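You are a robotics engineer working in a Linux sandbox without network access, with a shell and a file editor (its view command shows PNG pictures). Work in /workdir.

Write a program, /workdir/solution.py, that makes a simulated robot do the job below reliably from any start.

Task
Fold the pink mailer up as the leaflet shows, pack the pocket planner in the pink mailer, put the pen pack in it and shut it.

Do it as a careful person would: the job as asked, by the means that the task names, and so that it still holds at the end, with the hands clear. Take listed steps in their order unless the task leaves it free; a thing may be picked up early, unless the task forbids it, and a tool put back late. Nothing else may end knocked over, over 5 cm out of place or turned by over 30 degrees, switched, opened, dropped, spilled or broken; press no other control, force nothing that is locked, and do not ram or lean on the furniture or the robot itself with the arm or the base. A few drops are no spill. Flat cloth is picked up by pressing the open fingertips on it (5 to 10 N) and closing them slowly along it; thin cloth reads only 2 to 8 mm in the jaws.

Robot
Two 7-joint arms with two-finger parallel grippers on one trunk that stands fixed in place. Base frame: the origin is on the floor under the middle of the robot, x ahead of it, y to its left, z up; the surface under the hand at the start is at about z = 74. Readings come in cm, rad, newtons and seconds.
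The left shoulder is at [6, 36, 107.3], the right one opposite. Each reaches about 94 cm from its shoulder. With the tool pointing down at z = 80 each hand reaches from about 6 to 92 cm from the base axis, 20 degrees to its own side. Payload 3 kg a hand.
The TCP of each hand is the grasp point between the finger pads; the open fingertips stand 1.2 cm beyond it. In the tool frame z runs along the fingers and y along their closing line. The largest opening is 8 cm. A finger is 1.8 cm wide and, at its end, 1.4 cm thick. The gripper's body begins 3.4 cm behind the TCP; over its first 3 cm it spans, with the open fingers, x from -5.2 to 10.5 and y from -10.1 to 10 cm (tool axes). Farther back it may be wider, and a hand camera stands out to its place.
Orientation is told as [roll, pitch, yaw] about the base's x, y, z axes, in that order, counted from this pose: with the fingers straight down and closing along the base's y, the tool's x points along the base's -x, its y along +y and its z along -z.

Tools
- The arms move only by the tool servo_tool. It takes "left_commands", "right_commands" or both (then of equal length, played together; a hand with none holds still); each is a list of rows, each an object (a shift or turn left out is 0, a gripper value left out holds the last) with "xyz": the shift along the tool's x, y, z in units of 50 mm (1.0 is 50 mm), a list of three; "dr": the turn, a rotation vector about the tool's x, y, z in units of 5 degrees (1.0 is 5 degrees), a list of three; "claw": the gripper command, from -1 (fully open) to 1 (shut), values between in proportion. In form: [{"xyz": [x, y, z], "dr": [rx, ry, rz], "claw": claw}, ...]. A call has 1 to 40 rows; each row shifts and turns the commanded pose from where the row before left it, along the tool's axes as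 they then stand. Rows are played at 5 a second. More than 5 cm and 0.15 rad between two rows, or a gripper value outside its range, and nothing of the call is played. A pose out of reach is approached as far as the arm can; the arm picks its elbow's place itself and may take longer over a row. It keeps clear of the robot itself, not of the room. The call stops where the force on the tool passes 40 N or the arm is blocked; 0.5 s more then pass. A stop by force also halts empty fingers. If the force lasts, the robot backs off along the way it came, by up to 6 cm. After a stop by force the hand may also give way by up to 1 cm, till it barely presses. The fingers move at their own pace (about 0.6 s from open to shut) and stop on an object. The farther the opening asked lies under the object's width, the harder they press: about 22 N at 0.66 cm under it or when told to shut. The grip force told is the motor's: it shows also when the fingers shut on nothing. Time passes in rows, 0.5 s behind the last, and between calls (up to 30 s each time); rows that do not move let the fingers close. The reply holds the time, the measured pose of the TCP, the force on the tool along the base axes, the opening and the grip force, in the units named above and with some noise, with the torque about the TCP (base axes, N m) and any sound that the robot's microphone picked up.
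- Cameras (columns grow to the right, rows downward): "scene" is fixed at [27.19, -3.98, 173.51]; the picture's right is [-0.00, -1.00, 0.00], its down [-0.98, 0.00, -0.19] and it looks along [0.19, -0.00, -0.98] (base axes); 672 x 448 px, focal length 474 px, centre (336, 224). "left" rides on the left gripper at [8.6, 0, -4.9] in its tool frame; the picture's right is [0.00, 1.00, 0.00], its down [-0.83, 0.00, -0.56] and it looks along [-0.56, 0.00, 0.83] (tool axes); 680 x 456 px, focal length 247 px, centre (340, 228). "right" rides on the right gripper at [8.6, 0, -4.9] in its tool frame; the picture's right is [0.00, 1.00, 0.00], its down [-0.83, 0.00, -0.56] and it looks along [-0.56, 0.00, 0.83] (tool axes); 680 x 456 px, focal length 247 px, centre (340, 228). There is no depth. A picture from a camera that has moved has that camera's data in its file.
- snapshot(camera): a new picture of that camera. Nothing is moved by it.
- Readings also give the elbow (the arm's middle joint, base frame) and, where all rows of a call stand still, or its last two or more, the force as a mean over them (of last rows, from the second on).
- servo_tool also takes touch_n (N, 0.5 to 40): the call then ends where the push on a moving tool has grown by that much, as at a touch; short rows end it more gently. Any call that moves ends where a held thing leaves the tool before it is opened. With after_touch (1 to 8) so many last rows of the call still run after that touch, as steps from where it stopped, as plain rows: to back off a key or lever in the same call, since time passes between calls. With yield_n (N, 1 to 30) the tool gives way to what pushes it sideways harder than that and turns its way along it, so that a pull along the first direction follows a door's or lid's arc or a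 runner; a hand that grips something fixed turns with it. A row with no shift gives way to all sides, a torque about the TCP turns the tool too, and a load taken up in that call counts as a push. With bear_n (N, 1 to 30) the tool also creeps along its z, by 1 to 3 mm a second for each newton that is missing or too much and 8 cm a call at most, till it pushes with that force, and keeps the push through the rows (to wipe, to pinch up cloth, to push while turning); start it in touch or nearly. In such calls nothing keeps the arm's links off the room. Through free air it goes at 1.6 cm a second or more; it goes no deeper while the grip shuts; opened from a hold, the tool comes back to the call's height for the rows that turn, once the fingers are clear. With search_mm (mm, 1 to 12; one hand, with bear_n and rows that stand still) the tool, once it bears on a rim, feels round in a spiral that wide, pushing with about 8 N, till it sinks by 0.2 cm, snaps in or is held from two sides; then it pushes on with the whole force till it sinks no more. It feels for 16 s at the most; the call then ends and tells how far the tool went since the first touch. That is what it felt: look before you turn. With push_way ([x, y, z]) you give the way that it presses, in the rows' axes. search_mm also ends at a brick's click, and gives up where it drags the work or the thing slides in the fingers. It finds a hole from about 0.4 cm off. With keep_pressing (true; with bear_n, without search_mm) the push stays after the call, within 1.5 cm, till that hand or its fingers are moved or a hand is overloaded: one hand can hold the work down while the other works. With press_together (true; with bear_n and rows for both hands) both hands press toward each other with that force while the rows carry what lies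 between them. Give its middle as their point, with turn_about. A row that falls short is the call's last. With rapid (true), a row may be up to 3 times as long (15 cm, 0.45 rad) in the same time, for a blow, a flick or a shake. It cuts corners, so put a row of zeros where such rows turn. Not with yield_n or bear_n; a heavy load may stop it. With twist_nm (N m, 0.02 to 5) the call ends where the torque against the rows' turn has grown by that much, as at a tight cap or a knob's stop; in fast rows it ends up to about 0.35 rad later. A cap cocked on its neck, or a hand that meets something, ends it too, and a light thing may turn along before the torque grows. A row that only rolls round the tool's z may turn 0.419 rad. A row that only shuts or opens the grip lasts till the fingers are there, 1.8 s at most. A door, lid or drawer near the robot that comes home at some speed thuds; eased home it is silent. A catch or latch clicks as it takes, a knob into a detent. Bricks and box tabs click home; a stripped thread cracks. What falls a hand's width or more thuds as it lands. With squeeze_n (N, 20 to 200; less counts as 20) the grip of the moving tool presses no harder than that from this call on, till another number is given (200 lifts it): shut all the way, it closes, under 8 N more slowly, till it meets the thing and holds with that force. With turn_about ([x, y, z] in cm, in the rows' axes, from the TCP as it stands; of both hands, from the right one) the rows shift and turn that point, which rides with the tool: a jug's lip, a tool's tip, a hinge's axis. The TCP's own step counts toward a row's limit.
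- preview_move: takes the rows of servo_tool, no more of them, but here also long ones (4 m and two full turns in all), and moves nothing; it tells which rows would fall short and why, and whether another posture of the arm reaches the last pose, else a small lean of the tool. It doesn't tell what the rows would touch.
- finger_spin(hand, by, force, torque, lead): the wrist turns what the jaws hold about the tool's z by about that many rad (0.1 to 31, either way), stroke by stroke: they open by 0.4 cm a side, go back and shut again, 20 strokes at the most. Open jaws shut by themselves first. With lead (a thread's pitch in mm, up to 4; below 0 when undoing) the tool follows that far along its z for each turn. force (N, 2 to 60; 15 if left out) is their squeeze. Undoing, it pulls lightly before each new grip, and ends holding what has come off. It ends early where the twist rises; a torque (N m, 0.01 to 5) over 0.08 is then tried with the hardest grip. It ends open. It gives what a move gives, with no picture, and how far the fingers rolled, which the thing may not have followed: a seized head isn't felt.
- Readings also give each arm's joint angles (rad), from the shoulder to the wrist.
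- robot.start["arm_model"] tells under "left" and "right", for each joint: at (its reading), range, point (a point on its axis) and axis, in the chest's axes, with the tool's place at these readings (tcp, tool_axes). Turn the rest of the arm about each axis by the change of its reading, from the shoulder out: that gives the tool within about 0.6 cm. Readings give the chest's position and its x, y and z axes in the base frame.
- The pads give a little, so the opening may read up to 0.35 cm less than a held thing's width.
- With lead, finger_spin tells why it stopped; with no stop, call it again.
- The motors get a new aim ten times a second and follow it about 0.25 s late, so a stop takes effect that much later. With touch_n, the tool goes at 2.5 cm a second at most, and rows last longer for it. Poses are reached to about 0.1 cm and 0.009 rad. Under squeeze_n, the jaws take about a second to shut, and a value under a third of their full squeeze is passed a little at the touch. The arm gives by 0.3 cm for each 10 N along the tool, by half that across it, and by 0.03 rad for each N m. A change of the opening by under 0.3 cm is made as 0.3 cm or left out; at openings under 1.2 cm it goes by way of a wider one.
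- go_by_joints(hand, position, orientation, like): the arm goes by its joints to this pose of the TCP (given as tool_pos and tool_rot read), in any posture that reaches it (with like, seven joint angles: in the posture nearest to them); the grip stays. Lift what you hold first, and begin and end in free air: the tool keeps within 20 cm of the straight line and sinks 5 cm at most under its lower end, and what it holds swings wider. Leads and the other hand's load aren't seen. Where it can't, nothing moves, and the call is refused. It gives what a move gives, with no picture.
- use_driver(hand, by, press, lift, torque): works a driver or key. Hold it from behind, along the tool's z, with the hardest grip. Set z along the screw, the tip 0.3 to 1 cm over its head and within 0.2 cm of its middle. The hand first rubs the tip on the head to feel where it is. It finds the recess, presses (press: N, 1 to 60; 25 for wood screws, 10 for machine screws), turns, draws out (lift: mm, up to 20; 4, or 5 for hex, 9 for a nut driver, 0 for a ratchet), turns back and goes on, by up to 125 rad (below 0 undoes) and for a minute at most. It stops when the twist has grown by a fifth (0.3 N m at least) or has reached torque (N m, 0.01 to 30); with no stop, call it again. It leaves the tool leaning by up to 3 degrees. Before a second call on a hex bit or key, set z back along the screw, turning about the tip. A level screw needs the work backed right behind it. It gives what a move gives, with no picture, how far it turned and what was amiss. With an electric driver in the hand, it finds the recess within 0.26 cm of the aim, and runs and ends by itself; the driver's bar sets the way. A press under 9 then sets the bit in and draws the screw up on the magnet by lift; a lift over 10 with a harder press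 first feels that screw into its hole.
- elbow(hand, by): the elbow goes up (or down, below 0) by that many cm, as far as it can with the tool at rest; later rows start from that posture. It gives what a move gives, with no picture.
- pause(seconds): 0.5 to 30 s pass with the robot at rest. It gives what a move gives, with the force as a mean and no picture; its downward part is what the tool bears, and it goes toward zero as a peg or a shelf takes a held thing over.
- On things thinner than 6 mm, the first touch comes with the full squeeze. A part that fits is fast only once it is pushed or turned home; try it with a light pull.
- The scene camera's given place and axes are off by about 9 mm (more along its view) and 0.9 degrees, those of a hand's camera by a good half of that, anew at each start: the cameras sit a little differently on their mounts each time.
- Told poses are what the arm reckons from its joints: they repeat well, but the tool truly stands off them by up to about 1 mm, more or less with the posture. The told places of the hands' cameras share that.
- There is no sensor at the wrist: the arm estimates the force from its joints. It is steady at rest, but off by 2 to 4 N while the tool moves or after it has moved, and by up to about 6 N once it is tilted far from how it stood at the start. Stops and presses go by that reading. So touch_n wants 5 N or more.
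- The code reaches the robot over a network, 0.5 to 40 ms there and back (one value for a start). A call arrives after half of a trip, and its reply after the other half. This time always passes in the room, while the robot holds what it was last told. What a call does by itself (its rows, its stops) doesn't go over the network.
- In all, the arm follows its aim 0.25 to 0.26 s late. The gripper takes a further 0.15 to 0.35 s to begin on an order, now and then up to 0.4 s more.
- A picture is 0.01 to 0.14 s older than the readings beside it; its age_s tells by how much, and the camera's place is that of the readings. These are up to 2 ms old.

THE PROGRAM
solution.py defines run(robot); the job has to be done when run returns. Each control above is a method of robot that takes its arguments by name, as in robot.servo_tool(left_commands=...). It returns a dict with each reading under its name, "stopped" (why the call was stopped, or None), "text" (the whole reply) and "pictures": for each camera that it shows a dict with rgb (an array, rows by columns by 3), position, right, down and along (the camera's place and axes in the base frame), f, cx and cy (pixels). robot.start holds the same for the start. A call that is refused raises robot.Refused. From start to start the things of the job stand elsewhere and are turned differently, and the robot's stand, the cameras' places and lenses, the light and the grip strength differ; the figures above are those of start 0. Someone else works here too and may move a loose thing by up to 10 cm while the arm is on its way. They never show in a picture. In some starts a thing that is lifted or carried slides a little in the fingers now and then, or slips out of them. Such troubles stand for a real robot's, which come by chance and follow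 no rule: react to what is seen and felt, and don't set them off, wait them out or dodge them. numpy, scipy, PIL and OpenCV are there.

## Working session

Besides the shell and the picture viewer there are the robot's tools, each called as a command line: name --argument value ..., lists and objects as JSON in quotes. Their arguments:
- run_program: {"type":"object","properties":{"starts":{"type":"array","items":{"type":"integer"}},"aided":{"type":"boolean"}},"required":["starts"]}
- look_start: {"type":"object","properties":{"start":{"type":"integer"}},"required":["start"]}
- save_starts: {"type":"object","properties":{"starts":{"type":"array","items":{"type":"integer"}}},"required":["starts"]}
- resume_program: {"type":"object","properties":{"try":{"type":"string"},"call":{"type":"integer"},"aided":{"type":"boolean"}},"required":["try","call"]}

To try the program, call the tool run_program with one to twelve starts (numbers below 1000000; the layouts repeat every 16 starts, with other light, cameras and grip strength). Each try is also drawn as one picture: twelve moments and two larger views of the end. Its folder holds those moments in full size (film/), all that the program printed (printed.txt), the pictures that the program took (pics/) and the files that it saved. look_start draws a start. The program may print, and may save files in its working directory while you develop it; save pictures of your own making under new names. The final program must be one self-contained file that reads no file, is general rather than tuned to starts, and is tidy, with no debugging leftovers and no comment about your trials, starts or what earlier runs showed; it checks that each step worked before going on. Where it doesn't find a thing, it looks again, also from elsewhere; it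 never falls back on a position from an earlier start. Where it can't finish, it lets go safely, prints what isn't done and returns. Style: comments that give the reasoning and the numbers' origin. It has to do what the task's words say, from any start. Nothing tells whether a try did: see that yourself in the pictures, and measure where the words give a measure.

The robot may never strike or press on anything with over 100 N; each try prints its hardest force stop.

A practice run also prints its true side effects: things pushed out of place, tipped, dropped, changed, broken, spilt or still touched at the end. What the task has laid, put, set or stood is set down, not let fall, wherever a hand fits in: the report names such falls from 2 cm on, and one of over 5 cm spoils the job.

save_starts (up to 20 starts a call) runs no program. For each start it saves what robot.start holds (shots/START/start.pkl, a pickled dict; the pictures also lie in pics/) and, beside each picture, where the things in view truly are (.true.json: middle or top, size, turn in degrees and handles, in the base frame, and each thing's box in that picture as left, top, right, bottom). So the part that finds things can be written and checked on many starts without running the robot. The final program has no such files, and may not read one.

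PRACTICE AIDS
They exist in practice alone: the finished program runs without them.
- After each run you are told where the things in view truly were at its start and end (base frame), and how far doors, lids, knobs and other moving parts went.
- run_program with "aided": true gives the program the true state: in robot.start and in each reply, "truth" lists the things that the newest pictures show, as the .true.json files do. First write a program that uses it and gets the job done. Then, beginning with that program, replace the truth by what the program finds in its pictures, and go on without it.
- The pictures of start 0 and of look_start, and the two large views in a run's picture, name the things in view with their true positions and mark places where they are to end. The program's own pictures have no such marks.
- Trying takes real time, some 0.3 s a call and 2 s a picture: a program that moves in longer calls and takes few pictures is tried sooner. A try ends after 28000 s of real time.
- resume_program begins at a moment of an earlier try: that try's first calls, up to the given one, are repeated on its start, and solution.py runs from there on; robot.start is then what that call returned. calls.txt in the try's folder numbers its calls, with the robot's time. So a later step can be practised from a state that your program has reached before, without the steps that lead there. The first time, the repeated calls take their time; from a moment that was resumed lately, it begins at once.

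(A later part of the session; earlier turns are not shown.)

resume_program --try "079_start13" --call 215 --aided true

```text
start 13: the program ran to its end; ended at 490 s after 37 calls; force stops 0; side effects: none; picture: runs/080_start13/film.png
truly, at the start (base frame, cm): pink mailer middle [60.6, 17.1, 74.1], turned -110.0 degrees; pocket planner middle [56.0, -29.6, 75.2], turned -71.0 degrees; pink mailer inside top [61.0, 17.0, 74.3], turned -110.0 degrees; pen pack middle [65.3, -26.7, 75.2], turned -76.0 degrees; pink mailer front wall middle [52.8, 19.9, 74.1], turned to 0.0 degrees (shut 90.0, open 0.0); order tray middle [60.6, -28.2, 74.5], turned -73.0 degrees; pink mailer right front ear middle [49.3, 9.6, 74.1], turned to -0.0 degrees (shut 90.0, open 0.0); pink mailer left front ear middle [56.5, 30.1, 74.1], turned to -0.0 degrees (shut 90.0, open 0.0); pink mailer right outer wall middle [56.7, 6.0, 74.1], turned to -0.0 degrees (shut 90.0, open 0.0); pink mailer left outer wall middle [64.6, 28.3, 74.1], turned to -0.0 degrees (shut 90.0, open 0.0); pink mailer back wall middle [68.5, 14.3, 74.1], turned to -0.0 degrees (shut 90.0, open 0.0); pink mailer right wall top middle [55.6, 2.9, 74.1], turned to 0.0 degrees (shut 90.0, open 0.0); pink mailer left wall top middle [65.7, 31.3, 74.1], turned to 0.0 degrees (shut 90.0, open 0.0); pink mailer right back ear middle [64.8, 4.1, 74.1], turned to 0.0 degrees (shut 90.0, open 0.0); pink mailer left back ear middle [72.0, 24.6, 74.1], turned to 0.0 degrees (shut 90.0, open 0.0); pink mailer right inner wall middle [54.5, -0.1, 74.1], turned to 0.0 degrees (shut 90.0, open 0.0)
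truly, at the end (base frame, cm): pink mailer middle [45.9, -23.0, 75.5], turned 4.0 degrees; pocket planner middle [56.0, -29.6, 75.2], turned -71.0 degrees; pink mailer inside top [45.9, -22.6, 75.5], turned 4.0 degrees; pen pack middle [65.3, -26.7, 75.2], turned -76.0 degrees; pink mailer tuck flap middle [44.7, -13.3, 92.8], turned to 1.0 degrees (shut 90.0, open 0.0); pink mailer lid middle [45.1, -15.1, 85.2], turned to -0.4 degrees (shut 90.0, open 0.0); pink mailer front wall middle [46.1, -27.8, 79.4], turned to 89.3 degrees (shut 90.0, open 0.0); pink mailer left lid wing middle [35.2, -15.6, 84.9], turned to -3.2 degrees (shut 90.0, open 0.0); pink mailer right wall top middle [54.1, -21.3, 81.6], turned to 86.3 degrees (shut 90.0, open 0.0); pink mailer right lid wing middle [54.9, -14.4, 85.6], turned to -1.1 degrees (shut 90.0, open 0.0); pink mailer left front ear middle [37.6, -26.0, 78.6], turned to 93.1 degrees (shut 90.0, open 0.0); pink mailer right front ear middle [54.4, -24.9, 79.2], turned to 89.5 degrees (shut 90.0, open 0.0); pink mailer right inner wall middle [53.9, -21.9, 78.7], turned to 93.0 degrees (shut 90.0, open 0.0); pink mailer right outer wall middle [54.6, -21.9, 78.7], turned to 89.5 degrees (shut 90.0, open 0.0); pink mailer left back ear middle [37.1, -20.0, 77.4], turned to 89.3 degrees (shut 90.0, open 0.0); pink mailer back wall middle [45.5, -17.1, 77.3], turned to 88.0 degrees (shut 90.0, open 0.0)
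truly, parts that move: pink mailer front wall turns from 90 (shut) to 0 (open) degrees: 0 at the start, -20.1 to 122.5 on the way, 89.3 at the end; pink mailer right front ear turns from 90 (shut) to 0 (open) degrees: -0 at the start, -0 to 160.8 on the way, 89.5 at the end; pink mailer left front ear turns from 90 (shut) to 0 (open) degrees: -0 at the start, -0 to 161.4 on the way, 93.1 at the end; pink mailer right outer wall turns from 90 (shut) to 0 (open) degrees: -0 at the start, -1.2 to 90.5 on the way, 89.5 at the end; pink mailer left outer wall turns from 90 (shut) to 0 (open) degrees: -0 at the start, -0 to 10.9 on the way, 0.7 at the end; pink mailer back wall turns from 90 (shut) to 0 (open) degrees: -0 at the start, -0 to 136.8 on the way, 88 at the end; pink mailer right wall top turns from 90 (shut) to 0 (open) degrees: 0 at the start, 0 to 87.6 on the way, 86.3 at the end; pink mailer left wall top turns from 90 (shut) to 0 (open) degrees: 0 at the start, -0.1 to 0.5 on the way, 0.4 at the end
[7.8 -0.1 2.7] F[-1 -3 6] g2.41 R[-4.9 -5.3 3.4] F[3 1 -1] g0.27 M[0.0 0.1 0.2] -0 t1 I+=107 T+=50
   #227 L[7.8 -0.2 1.9] F[-0 3 30] g2.48 R[-4.9 -5.3 3.3] F[3 -0 -3] g0.27 M[-0.1 0.1 0.2] -0 t0 I+=110
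   #228 L[7.9 -0.2 1.9] F[-3 -2 3] g2.38 R[-4.9 -5.4 3.4] F[0 -1 -0] g0.27 M[-0.1 0.1 0.2] -0 t0 B=79 f+=89 I+=106 T+=57
   #229 L[7.9 -0.2 1.7] F[-1 -3 26] g2.28 R[-5.0 -5.4 3.3] F[-1 2 -0] g0.27 M[-0.1 0.1 0.2] -0 t0 I+=92 T+=73
   #230 L[7.9 0.0 2.1] F[-1 -3 1] g2.28 R[-4.9 -5.4 3.4] F[-1 3 2] g0.27 M[-0.1 0.1 0.2] -0 t1 I+=97 T+=67
   #231 L[8.7 0.0 2.5] F[-4 -1 -0] g0.99 R[-4.8 -5.3 3.4] F[1 1 2] g0.27 M[0.1 0.1 0.3] -0 t1 I+=116 T+=64
   #232 L[8.6 -0.1 1.7] F[-1 3 28] g0.99 R[-4.9 -5.3 3.3] F[3 2 -1] g0.27 M[0.1 0.1 0.2] -0 t0 B=82 I+=108 T+=72
   #233 L[8.5 0.0 2.5] F[1 1 -1] g0.92 R[-4.9 -5.4 3.4] F[1 0 2] g0.27 M[0.0 0.0 0.4] -0 t1 I+=113 T+=67
   #234 L[8.5 -0.1 1.8] F[1 2 23] g0.92 R[-5.0 -5.4 3.3] F[1 -1 -1] g0.27 M[0.0 0.0 0.2] -0 t0 
   #235 L[8.7 -0.0 2.5] F[-2 0 1] g1.09 R[-4.9 -5.4 3.4] F[2 -0 2] g0.27 M[0.1 -0.0 0.3] -0 t1 
   #236 L[8.5 -0.1 1.7] F[-4 3 28] g1.05 R[-4.9 -5.3 3.2] F[3 1 -2] g0.27 M[0.0 0.1 0.2] -0 t0 I+=105 T+=75
   #237 L[8.5 -0.0 2.6] F[-0 -1 1] g0.92 R[-4.9 -5.4 3.4] F[-0 -1 2] g0.27 M[0.0 0.0 0.3] -0 t1 
   #238 L[8.5 -0.1 2.0] F[3 8 27] g0.92 R[-5.0 -5.4 3.3] F[-0 -1 -2] g0.27 M[-0.1 0.1 0.2] -0 t0 I+=101 T+=79
   #239 L[8.5 -0.0 2.2] F[-2 -2 1] g0.92 R[-4.9 -5.4 3.4] F[-1 0 1] g0.27 M[0.0 0.1 0.4] 0 t0 
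  NOTE 240 heard: click, click
   #240 L[7.8 -0.1 1.6] F[1 1 19] g2.35 R[-5.0 -5.4 3.3] F[-3 -0 -2] g0.27 M[-0.1 0.1 0.2] -0 t0 B=87 I+=93 T+=87
   #241 L[7.9 -0.0 2.2] F[2 -2 -0] g2.35 R[-5.0 -5.4 3.3] F[-2 0 0] g0.27 M[-0.1 0.0 0.2] -0 t0 
   #242 L[8.5 0.0 2.3] F[0 -1 -0] g2.35 R[-5.0 -5.4 3.3] F[-2 0 0] g0.27 M[-0.1 0.0 0.2] -0 t0 
   #243 L[8.5 0.0 2.3] F[-0 -1 -1] g2.35 R[-5.0 -5.4 3.3] F[-2 -0 0] g0.27 M[-0.1 0.0 0.2] -0 t0 
   #244 L[8.4 -0.1 1.6] F[0 2 17] g2.35 R[-5.0 -5.4 3.3] F[-2 -1 -1] g0.27 M[-0.1 0.0 0.2] -0 t0 
   #245 L[8.5 0.0 2.2] F[-0 -2 2] g2.35 R[-5.0 -5.4 3.3] F[-2 1 0] g0.27 M[-0.1 0.0 0.2] -0 t0 
   #246 L[8.5 0.0 9.1] F[-0 -2 -0] g2.35 R[-5.0 -5.4 3.3] F[-2 0 -0] g0.27 M[-0.1 0.0 0.2] -0 t0 
folding the left side wall #216-247 
   #249 L[32.2 5.5 30.0] F[-1 -2 -1] g7.99 R[-5.0 -5.4 3.3] F[-2 2 -1] g0.27 M[-0.1 0.0 0.2] -0 t0 
  NOTE 252 heard: thud
   #252 L[32.2 5.6 30.0] F[-1 -2 2] g7.99 R[-43.2 15.5 30.0] F[-2 1 -0] g7.99 M[-36.3 13.7 1.5] -94 t12 
The mailer is folded, packed and shut.
```

```bash
cd /workdir; head -12 runs/080_start13/printed.txt | cut -c1-170; for d in $(grep -l "^60" runs/*/printed.txt | sort -V | tail -5); do echo $d; grep -E "^(raised|level|30|60|near) " $d | sed 's/ [LR]\[-\?[45]\.[0-9] -5[^g]*g0.27//; s/ e\[[^]]*\]//g' | cut -c1-160; done
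```

```text
   #219 L[24.0 0.3 15.2] F[0 -1 1] g0.00 R[-4.9 -5.5 3.4] F[-2 1 0] g0.27 M[0.0 0.0 0.3] 0 t1 f-=94 F=88 b-=90 B=78 f+=93 W-=-3 b+=90
   #220 L[24.0 0.3 11.2] F[0 -1 1] g0.00 R[-5.9 -5.4 5.2] F[-1 -0 2] g0.27 M[-0.4 0.1 2.6] 0 t13 F=84 O-=10
   #221 L[20.6 0.3 4.0] F[1 -2 0] g0.00 R[-5.9 -5.4 5.2] F[-2 0 2] g0.27 M[-0.4 0.1 2.5] 0 t13 
   #222 L[10.3 -0.0 10.5] F[0 -1 0] g0.00 R[-5.1 -5.4 3.4] F[-3 0 1] g0.27 M[-0.2 0.1 0.3] 0 t1 F=88 O-=1 B=75 O+=84 I+=6 T+=6
   #223 L[8.8 -0.1 6.7] F[2 -0 1] g6.90 R[-5.0 -5.4 3.3] F[-2 0 -1] g0.27 M[-0.2 0.1 0.2] 0 t1 b+=97 O+=90 I+=20 T+=67
   #224 L[7.5 -0.0 4.5] F[1 -3 3] g6.15 R[-5.0 -5.4 3.3] F[-1 -0 -1] g0.27 M[-0.2 0.1 0.2] 0 t1 I+=59 T+=60
   #225 L[7.8 -0.1 3.2] F[-0 0 6] g3.60 R[-4.9 -5.3 3.3] F[1 0 -2] g0.27 M[-0.1 0.1 0.2] -0 t0 b+=89 I+=91 T+=56
   #226 L[7.8 -0.1 2.7] F[-1 -3 6] g2.41 R[-4.9 -5.3 3.4] F[3 1 -1] g0.27 M[0.0 0.1 0.2] -0 t1 I+=107 T+=50
   #227 L[7.8 -0.2 1.9] F[-0 3 30] g2.48 R[-4.9 -5.3 3.3] F[3 -0 -3] g0.27 M[-0.1 0.1 0.2] -0 t0 I+=110
   #228 L[7.9 -0.2 1.9] F[-3 -2 3] g2.38 R[-4.9 -5.4 3.4] F[0 -1 -0] g0.27 M[-0.1 0.1 0.2] -0 t0 B=79 f+=89 I+=106 T+=57
   #229 L[7.9 -0.2 1.7] F[-1 -3 26] g2.28 R[-5.0 -5.4 3.3] F[-1 2 -0] g0.27 M[-0.1 0.1 0.2] -0 t0 I+=92 T+=73
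   #230 L[7.9 0.0 2.1] F[-1 -3 1] g2.28 R[-4.9 -5.4 3.4] F[-1 3 2] g0.27 M[-0.1 0.1 0.2] -0 t1 I+=97 T+=67
runs/053_start1/printed.txt
raised #42 L[10.4 -0.0 10.3] F[2 0 0] g0.00 M[-0.0 0.2 0.2] 1 t0 F=89 B=76 lf=93 rf=94 lb=78 rb=88 rO=84 rT=6 rI=5
level #43 L[8.9 -0.0 6.5] F[-0 -0 2] g7.10 M[-0.1 0.2 0.2] 1 t0 F=89 B=76 lf=93 rf=94 lb=78 rb=99 rO=90 rT=68 rI=22
30 #44 L[7.6 0.0 4.2] F[-1 0 3] g6.13 M[-0.1 0.2 0.2] 1 t0 F=89 B=76 lf=93 rf=94 lb=78 rb=94 rO=89 rT=63 rI=61
60 #45 L[7.9 -0.1 3.1] F[-3 -1 4] g3.63 M[-0.0 0.1 0.1] 0 t0 F=89 B=76 lf=93 rf=94 lb=78 rb=89 rO=88 rT=57 rI=92
near #46 L[8.2 0.0 2.8] F[-6 -2 0] g1.68 M[0.1 0.2 0.2] 0 t0 F=89 B=77 lf=93 rf=91 lb=78 rb=89 rO=90 rT=53 rI=114
runs/054_start1/printed.txt
raised #54 L[10.3 -0.1 10.5] F[1 0 -1] g0.00 M[-0.1 0.1 0.3] 0 t1 F=88 B=76 lf=91 rf=93 lb=94 rb=88 rO=84 rT=6 rI=6
level #55 L[8.8 -0.1 6.7] F[-1 -2 3] g7.03 M[-0.1 0.1 0.2] 0 t1 F=88 B=76 lf=91 rf=93 lb=94 rb=96 rO=89 rT=70 rI=19
30 #56 L[7.5 -0.0 4.5] F[-1 -1 1] g6.17 M[-0.2 0.1 0.2] 1 t1 F=88 B=77 lf=91 rf=93 lb=94 rb=98 rO=90 rT=61 rI=60
60 #57 L[7.9 -0.1 3.3] F[-3 -1 3] g3.65 M[0.0 0.1 0.2] 0 t1 F=89 B=77 lf=91 rf=93 lb=94 rb=89 rO=88 rT=59 rI=90
near #58 L[8.2 -0.0 3.1] F[-5 -0 0] g1.62 M[0.1 0.1 0.3] 0 t1 F=88 B=77 lf=91 rf=90 lb=94 rb=89 rO=90 rT=54 rI=113
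runs/062_start1/printed.txt
raised #14 R[-10.3 0.0 10.4] F[-1 -0 -1] g0.00 M[0.0 0.1 0.2] 0 t0 F=89 B=88 lf=91 rf=90 lb=94 lO=85 rO=90 rT=89 rI=90
level #15 R[-8.8 -0.1 6.7] F[1 1 2] g7.10 M[-0.1 0.1 0.2] 0 t0 F=89 B=88 lf=91 rf=90 lb=94 lO=90 rO=90 rT=89 rI=90
30 #17 R[-7.6 0.0 4.4] F[1 1 2] g6.09 M[-0.1 0.1 0.2] 0 t0 F=90 B=88 lf=91 rf=90 lb=93 lO=90 rO=90 rT=89 rI=90
60 #18 R[-8.0 -0.0 3.2] F[2 1 2] g3.61 M[-0.2 0.0 0.2] 0 t0 F=90 B=88 lf=91 rf=90 lb=93 lO=90 rO=90 rT=89 rI=90
near #19 R[-8.0 -0.1 2.5] F[-3 1 5] g2.06 M[0.0 0.0 0.1] 0 t0 F=90 B=88 lf=91 rf=90 lb=92 lO=90 rO=90 rT=89 rI=90
runs/066_start1/printed.txt
near #1 L[7.8 0.0 2.6] F[-4 -0 1] g2.42 M[0.1 0.1 0.2] 0 t1 F=88 B=77 lf=91 rf=92 lb=94 rb=89 rO=89 rT=54 rI=105
raised #25 R[-10.3 -0.0 10.5] F[-1 1 -0] g0.00 M[-0.1 0.1 0.2] 0 t1 F=89 B=88 lf=91 rf=90 lb=94 rb=90 lO=86 rO=90 rT=89 rI=91
level #26 R[-8.8 -0.0 6.7] F[0 -1 1] g7.03 M[0.0 0.1 0.2] 0 t0 F=89 B=88 lf=91 rf=90 lb=94 rb=90 lO=89 rO=90 rT=89 rI=91
30 #28 R[-7.7 -0.0 4.5] F[-1 1 2] g6.19 M[0.0 0.1 0.2] 0 t0 F=89 B=88 lf=91 rf=90 lb=94 rb=90 lO=90 rO=90 rT=89 rI=91
60 #29 R[-8.0 -0.0 3.1] F[2 2 2] g3.65 M[-0.1 0.0 0.2] 0 t0 F=89 B=88 lf=91 rf=90 lb=92 rb=90 lO=89 rO=90 rT=89 rI=91
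near #30 R[-7.9 -0.0 2.7] F[-2 3 1] g2.21 M[0.0 0.0 0.2] 0 t0 F=90 B=88 lf=91 rf=90 lb=91 rb=90 lO=90 rO=90 rT=89 rI=91
runs/067_start1/printed.txt
near #1 L[7.8 0.0 2.6] F[-4 -1 1] g2.44 M[0.1 0.2 0.2] 0 t1 F=88 B=77 lf=91 rf=92 lb=94 rb=89 rO=89 rT=54 rI=105
raised #30 R[-10.4 -0.1 10.4] F[-0 1 0] g0.00 M[0.0 0.1 0.2] 0 t0 F=89 B=88 lf=91 rf=90 lb=94 rb=90 lO=85 rO=90 rT=91 rI=89
level #31 R[-8.8 -0.1 6.7] F[1 0 2] g6.95 M[0.0 0.1 0.2] 0 t1 F=89 B=88 lf=91 rf=90 lb=94 rb=90 lO=89 rO=90 rT=91 rI=89
30 #33 R[-7.6 0.0 4.4] F[-1 1 1] g6.34 M[0.0 0.1 0.2] 0 t0 F=89 B=88 lf=91 rf=90 lb=94 rb=90 lO=90 rO=90 rT=91 rI=89
60 #34 R[-7.9 -0.0 3.2] F[1 1 1] g3.59 M[0.0 0.0 0.2] 0 t0 F=89 B=88 lf=91 rf=90 lb=93 rb=90 lO=90 rO=90 rT=91 rI=89
near #35 R[-7.9 0.0 2.7] F[1 -0 2] g2.33 M[0.0 0.0 0.2] 0 t1 F=89 B=88 lf=91 rf=90 lb=92 rb=90 lO=90 rO=90 rT=91 rI=89
```

```bash
cd /workdir; ls; wc -l p/*; cat p/a_base.py p/b_shapes.py
```

```text
c1.py
c2.py
c3.py
dev.py
e1.py
e10.py
e11.py
e12.py
e13.py
e14.py
e15.py
e16.py
e17.py
e18.py
e19.py
e2.py
e20.py
e21.py
e22.py
e23.py
e24.py
e25.py
e26.py
e27.py
e28.py
e29.py
e3.py
e30.py
e31.py
e32.py
e33.py
e34.py
e4.py
e5.py
e6.py
e7.py
e8.py
e9.py
fit2.py
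fit3.py
fit4.py
fitmeet.py
g1.py
g2.py
g3.py
g4.py
g5.py
g6.py
g7.py
gh.py
kin.py
last.sh
lib.py
lib0.py
lib1.py
lib2.py
meet2.pkl
mk.py
mysim.py
o1.py
o2.py
o3.py
p
pics
runs
s1.pkl
s2.pkl
s3.pkl
shots
solution.py
st1.py
st2.py
st3.py
st4.py
start0
t1.py
t2.py
t3.py
t4.py
t5.py
t6.py
t7.py
t8.py
t9.py
t9b.py
tile.py
v
vis.py
   99 p/a_base.py
   91 p/b_shapes.py
  165 p/c_vision.py
  149 p/d_arms.py
  115 p/e_worker.py
  386 p/f_walls.py
  203 p/g_lid.py
   42 p/h_run.py
 1250 total
import cv2
import numpy as np
from scipy import ndimage
from scipy.optimize import least_squares
from scipy.spatial.transform import Rotation

# ---------------------------------------------------------------- geometry
# Lengths are in cm and angles in degrees unless a name says otherwise.

TABLE = 74.0                    # height of the work top
HANDS = ('left', 'right')
DOWN = np.diag([-1., 1., -1.])  # the tool's axes where its orientation reads zero
TIP = 1.23                      # the fingertips stand this far beyond the TCP


class Trouble(Exception):
    """A step has not worked."""


def V(*values):
    return np.array(values, float)


def sin(angle):
    return np.sin(np.radians(angle))


def cos(angle):
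    return np.cos(np.radians(angle))


def turned(vector):
    """Rotation matrix of a rotation vector in degrees."""
    return cv2.Rodrigues(np.radians(V(*vector)))[0]


def Rx(angle):
    return turned((angle, 0, 0))


def Ry(angle):
    return turned((0, angle, 0))


def Rz(angle):
    return turned((0, 0, angle))


def wrap(angle):
    return (angle + 180) % 360 - 180


def azimuth(vector):
    return np.degrees(np.arctan2(vector[1], vector[0]))


def span(first, last, step):
    """From first to last in equal steps no longer than step."""
    return np.linspace(first, last, int(np.ceil(abs(last - first) / step - 1e-9)) + 1)


def blend(keys, step):
    """Values along the polyline through keys (the first left out), none changing by more than step."""
    keys = np.array(keys, float)
    return [a + (b - a) * t for a, b in zip(keys, keys[1:]) for t in span(0, 1, step / max(step, np.abs(b - a).max()))[1:]]


def axes(heading, lean=0, toward=None):
    """Tool axes: fingers down and camera toward heading, then leant by lean, by default to the camera's side."""
    toward = heading if toward is None else toward
    return Rz(toward) @ Ry(lean) @ Rz(heading - toward - 180) @ DOWN


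class Frame:
    """Axes in which moves are planned. Mirrored, it turns a move for one side of the mailer into that for the other."""

    def __init__(self, origin, matrix):
        self.origin, self.matrix = V(*origin), matrix

    def point(self, local):
        return self.origin + self.matrix @ V(*local)

    def local(self, point):
        return self.matrix.T @ (V(*point) - self.origin)

    def child(self, origin=(0, 0, 0), matrix=np.eye(3)):
        return Frame(self.point(origin), self.matrix @ matrix)

    def side(self, sign):
        return self.child(matrix=np.diag([sign, 1., 1.]))

    def __call__(self, place, tool, gap=None, spot=(0, 0, 0)):
        """Waypoint (TCP, axes, opening) that puts spot (tool axes, from between the fingertips) at place."""
        tcp = self.point(V(*place) - tool @ (V(*spot) + V(0, 0, TIP)))
        return tcp, self.matrix @ tool @ np.diag([1, np.sign(np.linalg.det(self.matrix)), 1]), gap


def on_table(x, y, yaw=0):
    return Frame((x, y, TABLE), Rz(yaw))


# ---------------------------------------------------------------- shapes
# The mailer's frame has its origin under the middle of the floor, x along the length and y toward the lid. Its sides
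# are named +1 and -1 after their x. The die line is measured from top views of the flat blank. Every crease lies in the
# middle of the board, and its angle counts from flat toward the inside of the box.

BOARD = .29
HALF = BOARD / 2
END, SIDE = 5.4, 8.82           # creases round the floor: front and back wall at y = -/+ END, side walls at x = -/+ SIDE
EAR_X, WING_X = 8.48, 7.67      # creases of the ears and of the lid's wings
WALL, ROLL, LID = 5.9, .67, 10.48   # height of back and side walls, width of a side wall's top, depth of the lid
RIM = HALF + WALL               # height of the lid's hinge


def die_line():
    """Panels as name: (parent, point of the crease, its axis, outline on the flat blank), parents first."""
    def whole(half):
        return half + [(-x, y) for x, y in half[::-1]]

    panels = {
        'floor': (None, None, None, whole([(SIDE, -END), (SIDE, END)])),
        'front': ('floor', (0, -END), (-1, 0), whole([(0.1, -9.95), (.85, -10.3), (1.2, -11.15), (EAR_X, -11.15), (EAR_X, -END)])),
        'back': ('floor', (0, END), (1, 0), whole([(EAR_X, END), (EAR_X, 11.3)])),
        'lid': ('back', (0, 11.3), (1, 0), whole([(WING_X, 11.3), (WING_X, 21.78)])),
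        'tuck': ('lid', (0, 21.78), (1, 0), whole([(7.25, 21.78), (7.25, 24.9), (7, 26), (6.2, 26.8), (5.1, 27.08)]))}
    ear = [(EAR_X, 5.65), (13.02, 5.65), (13.42, 6.05), (13.42, 9.37), (11.02, 10.8), (EAR_X, 10.97)]
    wing = [(WING_X, 11.6), (8.8, 11.87), (9.7, 12.41), (10.6, 13.32), (12.68, 15.95), (12.68, 19.4), (WING_X, 21.13)]
    for s in (1, -1):
        for name, parent, outline in (
                ('front ear', 'front', [(x, -y) for x, y in ear[::-1]]), ('back ear', 'back', ear), ('wing', 'lid', wing),
                ('outer', 'floor', [(SIDE, -5.49), (14.72, -5.49), (14.72, 5.49), (SIDE, 5.49)]),
                ('top', ('outer', s), [(14.72, -5.03), (15.39, -5.03), (15.39, 5.03), (14.72, 5.03)]),
                ('inner', ('top', s), [(15.39, -5.03), (21.07, -4.77), (21.07, 4.77), (15.39, 5.03)])):
            panels[name, s] = parent, (s * outline[0][0], 0), (0, -s), [(s * x, y) for x, y in outline[::s]]
    return panels


class Mailer:
    """The mailer as pink faces. Its state holds x, y, yaw and the angle of each panel that isn't flat."""
    colour = 'pink'
    panels = die_line()

    def __init__(self):
        # Two faces a panel, each anticlockwise from outside. The cut edges show white fluting, so they are left out.
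        self.flat, self.faces, count = {}, [], 0
        for name, (_, _, _, outline) in self.panels.items():
            self.flat[name] = V(*[(x, y, HALF) for x, y in outline], *[(x, y, -HALF) for x, y in outline[::-1]])
            self.faces += list(count + np.arange(2 * len(outline)).reshape(2, -1))
            count += 2 * len(outline)

    def corners(self, state):
        poses = {'floor': (Rz(state['yaw']), V(state['x'], state['y'], TABLE + HALF))}
        for name, (parent, point, axis, _) in self.panels.items():
            if parent:
                (matrix, shift), fold = poses[parent], turned(V(*axis, 0) * state.get(name, 0))
                poses[name] = matrix @ fold, shift + matrix @ (V(*point, 0) - fold @ V(*point, 0))
        return np.vstack([self.flat[name] @ matrix.T + shift for name, (matrix, shift) in poses.items()])


def block(xs, ys, zs):
    return V(*[(x, y, z) for x in xs for y in ys for z in zs])


class Item:
    """A thing to pack, as a block. Its state holds x, y, z of the middle and yaw, with pitch and roll if it is tilted."""
    colour = 'other'
    faces = [np.array(f) for f in ((0, 1, 3, 2), (4, 6, 7, 5), (0, 4, 5, 1), (2, 3, 7, 6), (0, 2, 6, 4), (1, 5, 7, 3))]

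    def __init__(self, name, size, green):
        self.name, self.size, self.green = name, V(*size), green

    @staticmethod
    def frame(state):
        return Frame((state['x'], state['y'], state['z']), Rz(state['yaw']) @ Ry(state.get('pitch', 0)) @ Rx(state.get('roll', 0)))

    def corners(self, state):
        frame = self.frame(state)
        return block(*[(-s / 2, s / 2) for s in self.size]) @ frame.matrix.T + frame.origin


PLANNER = Item('pocket planner', (10, 5.6, 1.7), green=True)
PENS = Item('pen pack', (11, 4.2, 1.7), green=False)


def hand_blocks(gap):
    """Blocks round fingers, body, camera and wrist in tool axes, a little larger than they are."""
    fingers = [np.vstack([block((-1.2, 1.2), (s * (gap / 2 - .3), s * (gap / 2 + 1.7)), (TIP + .3, -.7)),
                          block((-1.4, 1.4), (s * gap / 2, s * (gap / 2 + 3)), (-1.9, -3.6))]) for s in (1, -1)]
    return fingers, [block((-2.5, 2.5), (-10.6, 10.6), (-3.1, -10)), block((-5.6, 11.8), (-2.2, 2.2), (-4, -10.5)),
                     block((-5.5, 5.5), (-5.5, 5.5), (-10, -24))]
```

```bash
cd /workdir; cat p/c_vision.py
```

```text
# ---------------------------------------------------------------- seeing

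class View:
    """A picture of a hand's camera, sorted by colour, with the parts that the hands hide."""

    def __init__(self, picture, mount, blocks):
        self.picture, self.mount = picture, mount
        # Log ratios of red and blue to green hardly change with shade. The table, most of every picture, gives the
        # white balance: it is set to (.21, -.36), where pink lies at (.28, .05), grey at (.04, -.05) and green below u = 0.
        logs = np.log(cv2.GaussianBlur(picture['rgb'].astype(np.float32), (0, 0), .7) + 6)
        u, v = logs[..., 0] - logs[..., 1], logs[..., 2] - logs[..., 1]
        table = (u > .1) & (v < -.25)
        if table.sum() > 5000:
            u, v = u - np.median(u[table]) + .21, v - np.median(v[table]) - .36
        pink = np.clip(.5 + np.minimum((u - .16) / .16, (v + .3 * u + .08) / .3), 0, 1)
        wood = np.clip(.5 + np.minimum((u - .07) / .16, (-.23 - v) / .16), 0, 1)
        self.shares = {'pink': pink, 'wood': wood, 'other': np.clip(1 - pink - wood, 0, 1), 'green': (u < -.03) & (v < -.08)}
        hidden = np.zeros(u.shape, np.uint8)
        for corners in blocks:
            if (self.in_camera(corners)[:, 2] > 1).all():
                cv2.fillConvexPoly(hidden, cv2.convexHull(self.project(corners).astype(np.int32)), 1)
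        self.clear = hidden == 0

    def camera(self):
        """Place and axes (columns: right, down, along) as told, corrected by the mount's turn and shift."""
        told = V(*[self.picture[key] for key in ('right', 'down', 'along')]).T
        return self.picture['position'] + told @ self.mount[3:], told @ turned(self.mount[:3])

    def in_camera(self, points):
        place, matrix = self.camera()
        return (points - place) @ matrix

    def project(self, points):
        p = self.in_camera(points)
        return p[:, :2] / np.maximum(p[:, 2:], 1) * self.picture['f'] + (self.picture['cx'] - .5, self.picture['cy'] - .5)

    def lift(self, pixels, height):
        """The points at this height that the pixels show."""
        place, matrix = self.camera()
        rays = (np.array(pixels) - (self.picture['cx'] - .5, self.picture['cy'] - .5)) / self.picture['f']
        rays = np.c_[rays, np.ones(len(rays))] @ matrix.T
        return place + rays * (height - place[2]) / np.minimum(rays[:, 2:], -.05)

    @staticmethod
    def sample(image, pixels):
        return ndimage.map_coordinates(image.astype(np.float32), [pixels[..., 1], pixels[..., 0]], order=1)

    def draw(self, shape, corners):
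        """The shape's mask, the pixels of its corners and the faces that look at the camera."""
        pixels = self.project(corners)
        mask, facing = np.zeros(self.clear.shape, np.uint8), []
        for face in shape.faces:
            if cv2.contourArea(pixels[face].astype(np.float32), True) < 0:
                cv2.fillPoly(mask, [np.round(pixels[face] * 8).astype(np.int32)], 1, shift=3)
                facing.append(face)
        return cv2.morphologyEx(mask, cv2.MORPH_CLOSE, np.ones((3, 3))) > 0, pixels, facing

    def edges(self, shape, corners, reach):
        """Points of the shape's outline (as weights of its corners), their normals and where the picture has the edge."""
        mask, pixels, facing = self.draw(shape, corners)
        weights, normals = [np.zeros((0, len(corners)))], [np.zeros((0, 2))]
        for face in facing:
            for i, j in zip(face, np.roll(face, -1)):
                along = pixels[j] - pixels[i]
                length = np.hypot(*along)
                t = np.arange(2, min(length, 900) - 2, 4) / max(length, 1)
                weights.append(np.zeros((len(t), len(corners))))
                weights[-1][:, i], weights[-1][:, j] = 1 - t, t
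                normals.append(np.tile(V(-along[1], along[0]) / max(length, 1), (len(t), 1)))
        weights, normals = np.vstack(weights), np.vstack(normals)
        offsets = np.arange(-reach - 4, reach + 4) + .5
        lines = self.project(weights @ corners)[:, None] + normals[:, None] * offsets[:, None]
        drawn = self.sample(mask, lines[:, reach + 1:reach + 9])
        keep = (drawn[:, :2].min(1) > .5) & (drawn[:, -2:].max(1) < .5) & (self.sample(self.clear, lines).min(1) > .99)
        weights, normals, lines = weights[keep], normals[keep], lines[keep]
        # The edge is the nearest fall from four pixels of the colour to four without it. The colour's sum over those
        # eight places it to a part of a pixel.
        sums = np.cumsum(np.pad(self.sample(self.shares[shape.colour], lines), ((0, 0), (1, 0))), 1)
        inside, outside = sums[:, 4:-4] - sums[:, :-8], sums[:, 8:] - sums[:, 4:-4]
        best = np.argmax(inside - outside - np.abs(np.arange(-reach, reach + 1)) / reach, 1)
        inside, outside = (part[np.arange(len(best)), best] for part in (inside, outside))
        found = inside - outside > 2
        targets = lines[:, reach + 4] + normals * (best - reach - .5 + inside + outside - 4)[:, None]
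        return weights[found], normals[found], targets[found], len(found)


def fit(views, shape, state, free, reaches=(20, 10, 5, 4), mounts=()):
    """Moves the shape's outline onto the edges in the views, by the free parts of the state and the given mounts.

    Returns the state and the share of the visible outline that lies within two pixels of an edge."""
    state = {key: 0 for key in free} | state
    first = V(*[state[key] for key in free], *np.ravel(mounts), 0)
    # Weak pulls keep what the views don't show where it was. The last unknown is how far blur has spread the colour.
    pull = V(*[.5 if key in ('x', 'y', 'z') else .1 for key in free], *[2] * (6 * len(mounts)), 2)

    def misfit(values):
        state.update(zip(free, values))
        for mount, part in zip(mounts, values[len(free):-1].reshape(-1, 6)):
            mount[:] = part
        corners = shape.corners(state)
        gaps = [((view.project(weights @ corners) - targets) * normals).sum(1) + values[-1]
                for view, (weights, normals, targets, _) in zip(views, matches)]
        return np.concatenate(gaps + [pull * (values - first)])

    values = first
    for reach in reaches:
        matches = [view.edges(shape, shape.corners(state), reach) for view in views]
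        values = least_squares(misfit, values, loss='soft_l1' if reach > 5 else 'cauchy', f_scale=max(.7, reach / 10), max_nfev=12).x
        gaps = misfit(values)[:-len(values)]
    return state, (np.abs(gaps) < 2).sum() / max(40, sum(match[3] for match in matches))


def largest_patch(mask):
    _, labels, stats, _ = cv2.connectedComponentsWithStats(cv2.morphologyEx(mask.astype(np.uint8), cv2.MORPH_CLOSE, np.ones((7, 7))))
    return labels == 1 + np.argmax(stats[1:, cv2.CC_STAT_AREA]) if len(stats) > 1 else mask


def overlap(view, shape, state, patch):
    """Intersection over union of the drawn shape and a patch of the picture."""
    mask = view.draw(shape, shape.corners(state))[0] & view.clear
    return (mask & patch).sum() / max(1, (mask | patch).sum())


def search(view, shape, state, patch, yaws):
    """The state in which the shape covers the patch best: at each yaw its centroid is moved onto the patch's."""
    def centre(mask):
        moments = cv2.moments(mask.astype(np.uint8))
        return view.lift([V(moments['m10'], moments['m01']) / max(1, moments['m00'])], TABLE + 2)[0]

    goal, tries = centre(patch), []
    for yaw in yaws:
        trial = state | {'x': goal[0], 'y': goal[1], 'yaw': yaw}
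        for _ in range(3):
            shift = goal - centre(view.draw(shape, shape.corners(trial))[0] & view.clear)
            trial = trial | {'x': trial['x'] + shift[0], 'y': trial['y'] + shift[1]}
        tries.append(trial)
    return max(tries, key=lambda trial: overlap(view, shape, trial, patch))


def spot_item(view, item, ground):
    """The state of an item that lies flat at this height, if the view has a patch of its size and colour."""
    other = cv2.morphologyEx(((view.shares['other'] > .5) & view.clear).astype(np.uint8), cv2.MORPH_OPEN, np.ones((3, 3)))
    found = []
    for outline in cv2.findContours(other, cv2.RETR_EXTERNAL, cv2.CHAIN_APPROX_SIMPLE)[0]:
        if cv2.contourArea(outline) > 300:
            patch = cv2.fillConvexPoly(np.zeros_like(other), cv2.convexHull(outline), 1) > 0
            if (view.shares['green'][patch].mean() > .4) == item.green:
                state = search(view, item, {'z': ground + item.size[2] / 2}, patch, range(0, 180, 15))
                found.append((overlap(view, item, state, patch), state, patch))
    score, state, patch = max(found, key=lambda entry: entry[0], default=(0, None, None))
    if score < .7:
        return None
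    view.shares['other'][ndimage.binary_erosion(patch, iterations=2)] = 1   # so that its print makes no edges
    state, agreement = fit([view], item, state, ('x', 'y', 'yaw'), (8, 5, 4))
    return state if agreement > .6 else None


def free_depth(view):
    """How far from the robot the table is bare before the leaflet, over the width that the work takes."""
    xs, ys = np.meshgrid(np.arange(55, 100, .5), np.arange(-5, 40.))
    pixels = view.project(np.stack([xs.ravel(), ys.ravel(), np.full(xs.size, TABLE)], 1))
    taken = (view.sample(view.shares['other'] * view.clear, pixels) > .5).reshape(xs.shape)
    return xs[ndimage.binary_opening(taken, np.ones((3, 3)))].min(initial=100)
```

```bash
cd /workdir; cat p/d_arms.py p/e_worker.py
```

```text
# ---------------------------------------------------------------- moving

OWN = {'left': 1, 'right': -1}          # the side that is a hand's own, of the robot and of the mailer
OTHER = {'left': 'right', 'right': 'left'}
SHOULDER = {'left': V(6, 36, 107.3), 'right': V(6, -36, 107.3)}
ELBOW_OUT = {'left': 58, 'right': -38}  # y of an elbow that is kept out of the other arm's way
ELBOW_LIMIT = -39                       # the room's wall is close on the right: that elbow stays about as far in as its shoulder


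def easy_heading(hand, place):
    """The camera's heading at which the last joint is in the middle of its range (a fit to the arm's model)."""
    return 180 - 50 * OWN[hand] + 1.3 * azimuth(place - SHOULDER[hand])


def twist(hand, waypoint):
    return abs(wrap(azimuth(waypoint[1][:, 0]) - easy_heading(hand, waypoint[0])))


def rotation_vector(matrix):
    return Rotation.from_matrix(matrix).as_rotvec(degrees=True)


class Arms:
    """Takes the hands through waypoints and keeps the newest reading."""

    def __init__(self, robot):
        self.robot, self.reading, self.model = robot, robot.start, robot.start['arm_model']
        self.aim = {hand: self.pose(hand) for hand in HANDS}
        self.clicks = 0

    def call(self, tool, **arguments):
        try:
            self.reading = self.reading | getattr(self.robot, tool)(**arguments)
        except self.robot.Refused as refusal:
            raise Trouble(f'{tool} was refused: {refusal}') from None
        self.clicks += self.reading['text'].count('click')

    def pose(self, hand):
        return V(*self.reading[hand + '_tool_pos']), Rotation.from_euler('xyz', self.reading[hand + '_tool_rot']).as_matrix() @ DOWN

    def tip(self, hand, spot=(0, 0, 0)):
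        place, tool = self.pose(hand)
        return place + tool @ (V(*spot) + V(0, 0, TIP))

    def gap(self, hand):
        return self.reading[hand + '_finger_gap']

    def load(self, hand):
        return self.reading[hand + '_wrist_force'][2]

    def pause(self, seconds):
        self.call('pause', seconds=seconds)

    def go(self, ways, step=4., turn=7.4, hold=0, loose=False, **options):
        """Straight through the waypoints, in rows of at most step and turn, and hold more rows at rest.

        Two hands keep pace with each other. A stop is trouble, unless the move is loose."""
        poses, rows = {hand: self.aim[hand] for hand in ways}, []
        for goals in zip(*ways.values()):
            legs = {hand: (place - poses[hand][0], rotation_vector(poses[hand][1].T @ tool), gap)
                    for hand, (place, tool, gap) in zip(ways, goals)}
            count = int(np.ceil(max(1, *(max(np.linalg.norm(shift) / step, np.linalg.norm(spin) / turn) - 1e-6
                                         for shift, spin, _ in legs.values()))))
            for _ in range(count):
                row = {}
                for hand, (shift, spin, gap) in legs.items():
                    place, tool = poses[hand]
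                    row[hand] = {'xyz': list(tool.T @ shift / count / 5), 'dr': list(spin / count / 5)}
                    if gap is not None:
                        row[hand]['claw'] = float(1 - gap / 4)
                    poses[hand] = place + shift / count, tool @ turned(spin / count)
                rows.append((row, dict(poses)))
        rows += [({hand: {} for hand in ways}, poses)] * hold
        for first in range(0, len(rows), 40):
            part = rows[first:first + 40]
            self.call('servo_tool', **{hand + '_commands': [row[hand] for row, _ in part] for hand in ways}, **options)
            self.aim.update(part[-1][1])
            if self.reading['stopped'] or 'out of reach' in self.reading['text']:
                self.aim.update({hand: self.pose(hand) for hand in ways})
                if not loose:
                    raise Trouble(self.reading['stopped'] or 'a pose is out of reach')
                break

    def move(self, hand, *way, **options):
        self.go({hand: way}, **options)

    def shifted(self, hand, up=0, back=0, gap=None):
        """Waypoint above the present one, or behind it along the fingers."""
        place, tool = self.aim[hand]
        return place + V(0, 0, up) - back * tool[:, 2], tool, gap

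    def forward(self, hand, joints):
        """TCP, tool axes and elbow at these joint angles."""
        arm, matrix, shift = self.model[hand], V(*self.reading['chest axes']).T, V(*self.reading['chest position'])
        turns = Rotation.from_rotvec(V(*arm['axis']) * (joints - arm['at'])[:, None]).as_matrix()
        points = []
        for turn, point in zip(turns, V(*arm['point'])):
            points.append(shift + matrix @ point)
            shift, matrix = points[-1] - matrix @ turn @ point, matrix @ turn
        return shift + matrix @ arm['tcp'], matrix @ V(*arm['tool_axes']).T, points[3]

    def posture(self, hand, place, tool, out=False, near=None):
        """Joint angles for a pose, away from their limits: with the elbow upright or out, or close to near."""
        low, high = V(*self.model[hand]['range']).T

        def misfit(joints):
            at, matrix, elbow = self.forward(hand, joints)
            wish = .5 * (joints - near) if near is not None else .04 * (elbow[1] - ELBOW_OUT[hand]) if out else .3 * joints[2]
            return np.r_[2 * (at - place), rotation_vector(matrix @ tool.T), wish, ((2 * joints - low - high) / (high - low)) ** 9,
                         .3 * max(0, ELBOW_LIMIT - elbow[1]), .05 * joints[[0, 2, 4]]]

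        # The search starts from an arm that points at the wrist, with the last joint in each third of its range.
        facing = -np.radians(azimuth(place - 20 * tool[:, 2] - SHOULDER[hand]))
        swing = out * {'left': 1.2, 'right': .5}[hand]
        seeds = [near] if near is not None else [V(facing - swing, .5, swing, 1.9, 0, 1, last) for last in (-2.5, -.8, .9)]
        fits = [least_squares(misfit, np.clip(seed, low + .1, high - .1), bounds=(low + .05, high - .05), max_nfev=40, ftol=1e-4)
                for seed in seeds]
        return min(fits, key=lambda result: result.cost).x

    def by_joints(self, hand, place, tool, joints):
        """Goes into a posture. Where the joints' way would bow over 3.5 cm off the straight line, it is split."""
        start, middle = self.aim[hand][0], (V(*self.reading[hand + '_joint angles']) + joints) / 2
        at, matrix, _ = self.forward(hand, middle)
        line = place - start
        on_line = start + line * np.clip((at - start) @ line / (line @ line + 1), .3, .7)
        if np.linalg.norm(at - on_line) > 3.5 and np.abs(joints - middle).max() > .15:
            self.by_joints(hand, on_line, matrix, self.posture(hand, on_line, matrix, near=middle))
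            return self.by_joints(hand, place, tool, joints)
        try:
            self.call('go_by_joints', hand=hand, position=list(place), like=list(joints),
                      orientation=list(Rotation.from_matrix(tool @ DOWN).as_euler('xyz')))
        except Trouble:     # it wants more room round the robot than rows do
            return self.move(hand, (place, tool, None))
        self.aim[hand] = self.pose(hand) if self.reading['stopped'] else (place, tool)
        if self.reading['stopped']:
            raise Trouble(self.reading['stopped'])

    def travel(self, hand, waypoint, out=False):
        """Through free air into a chosen posture, since rows alone let the joints drift into their limits."""
        place, tool, gap = waypoint
        self.by_joints(hand, place, tool, self.posture(hand, place, tool, out))
        if gap is not None and abs(gap - self.gap(hand)) > .2:
            self.move(hand, waypoint)

    def elbow_out(self, hand):
        height = self.forward(hand, self.posture(hand, *self.aim[hand], out=True))[2][2]
        self.call('elbow', hand=hand, by=float(height - self.reading[hand + '_elbow'][2]))


# ---------------------------------------------------------------- looking

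MAILER = Mailer()
MIDDLE = V(0, 4.5, 0)                   # of the flat blank, which lies within 23 cm of this point
CAMERA = V(8.6, 0, -4.9 - TIP)          # from between the fingertips
GAZE = 24                               # between the fingers and the middle of what the camera sees beside them
WORLD = on_table(0, 0)


def watch(frame, target, heading, tilt, distance):
    """Waypoint for a look at target, from this heading and tilt off the vertical."""
    return frame(target, axes(heading, tilt - GAZE), 8, CAMERA + distance * V(-sin(GAZE), 0, cos(GAZE)))


class Worker(Arms):
    """The arms, with what is known of the cameras, the mailer and the place to work at."""

    def __init__(self, robot):
        super().__init__(robot)
        self.mounts = {hand: np.zeros(6) for hand in HANDS}
        self.state = {}
        self.depth = self.left = None   # the bare table's far end, and the y at which the blank is worked
        self.holder = None              # the hand that grips the front wall

    @property
    def box(self):
        return on_table(self.state['x'], self.state['y'], self.state['yaw'])

    def side(self, hand):
        """The mailer's frame, mirrored so that x points to the hand's side."""
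        return self.box.side(OWN[hand])

    def angle(self, panel):
        return self.state.get(panel, 0)

    def view(self, hand):
        self.call('snapshot', camera=hand)
        blocks = []
        for each in HANDS:
            (place, tool), (fingers, body) = self.pose(each), hand_blocks(self.gap(each))
            blocks += [corners @ tool.T + place for corners in (fingers if each == hand else fingers + body)]
        return View(self.reading['pictures'][hand], self.mounts[hand], blocks)

    def park(self, hand):
        """Up and out to the hand's own side, where it hides nothing."""
        self.travel(hand, WORLD((45, 8 + 38 * OWN[hand], 30), axes(180), 8))

    def lookouts(self, hand):
        """Places to see the mailer from. The raised lid is seen from the side and front, so that the leaflet's pink
        drawings aren't behind it."""
        if self.angle('back') < 45:
            line = (self.box.point(MIDDLE) - SHOULDER[hand]) * (1, 1, 0)
            middle = SHOULDER[hand] * (1, 1, 0) + line * min(1, 70 / np.linalg.norm(line))     # within easy reach
            return [watch(WORLD, middle, easy_heading(hand, middle) + turn, tilt, 34) for turn, tilt in ((0, 24), (50, 35), (-50, 35))]
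        return [watch(self.side(hand), (0, 2, 8), heading, tilt, 36) for heading, tilt in ((-20, 56), (10, 45), (-40, 50))]

    def look(self, *hands, panels=()):
        """Finds the mailer and the angles of these panels again, from one lookout of each hand after another."""
        views = []
        for number in range(3):
            for hand in hands:
                self.travel(hand, self.lookouts(hand)[number], out=self.angle('back') > 45)
            views += [self.view(hand) for hand in hands]
            if self.recognise(views, panels):
                return
        raise Trouble('the mailer is not to be seen as it should be')

    def recognise(self, views, panels=()):
        state, agreement = fit(views, MAILER, self.state, ('x', 'y', 'yaw', *panels))
        if agreement > .7:
            self.state = state
        return agreement > .7

    def confirm(self, *hands):
        """A last look from where the hands are, as the mailer may have been moved while they came."""
        before = self.box
        if not self.recognise([self.view(hand) for hand in hands]) or np.linalg.norm(before.local(self.box.point(MIDDLE)) - MIDDLE) > 1:
            raise Trouble('the mailer has moved')

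    def find_blank(self):
        """Looks straight down on the table before the robot, then on its parts. Returns the view that shows the blank."""
        for spot in ((55, 10, 0), (55, 25, 0), (50, -2, 0), (65, 12, 0)):
            self.travel('left', watch(WORLD, spot, 180, 8, 40))
            view = self.view('left')
            patch = largest_patch((view.shares['pink'] > .5) & view.clear)
            if patch.sum() > 5000:
                state = fit([view], MAILER, search(view, MAILER, self.state, patch, range(0, 360, 10)), ('x', 'y', 'yaw'))[0]
                if overlap(view, MAILER, state, patch) > .85:
                    self.state = state
                    return view
        raise Trouble('the mailer is not to be found')

    def calibrate(self, hand):
        """The blank, seen from three sides, tells how the camera sits on its mount: as told, it is up to 1.3 cm off."""
        views = []
        for waypoint in self.lookouts(hand):
            self.travel(hand, waypoint)
            views.append(self.view(hand))
        self.park(hand)
        state, agreement = fit(views, MAILER, self.state, ('x', 'y', 'yaw'), (20, 10, 5, 4, 4), [self.mounts[hand]])
        if agreement < .85:
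            self.mounts[hand][:] = 0
            raise Trouble('the views of the blank disagree')
        self.state = state

    def find_item(self, item):
        """Looks over the table to the right of the mailer, then round about."""
        for spot in ((56, -28, 0), (48, -18, 0), (66, -18, 0), (48, -36, 0), (66, -36, 0)):
            self.travel('right', watch(WORLD, spot, 210, 15, 34))
            state = spot_item(self.view('right'), item, TABLE + .4)
            if state:
                return state
        raise Trouble(f'the {item.name} is not to be found')
```

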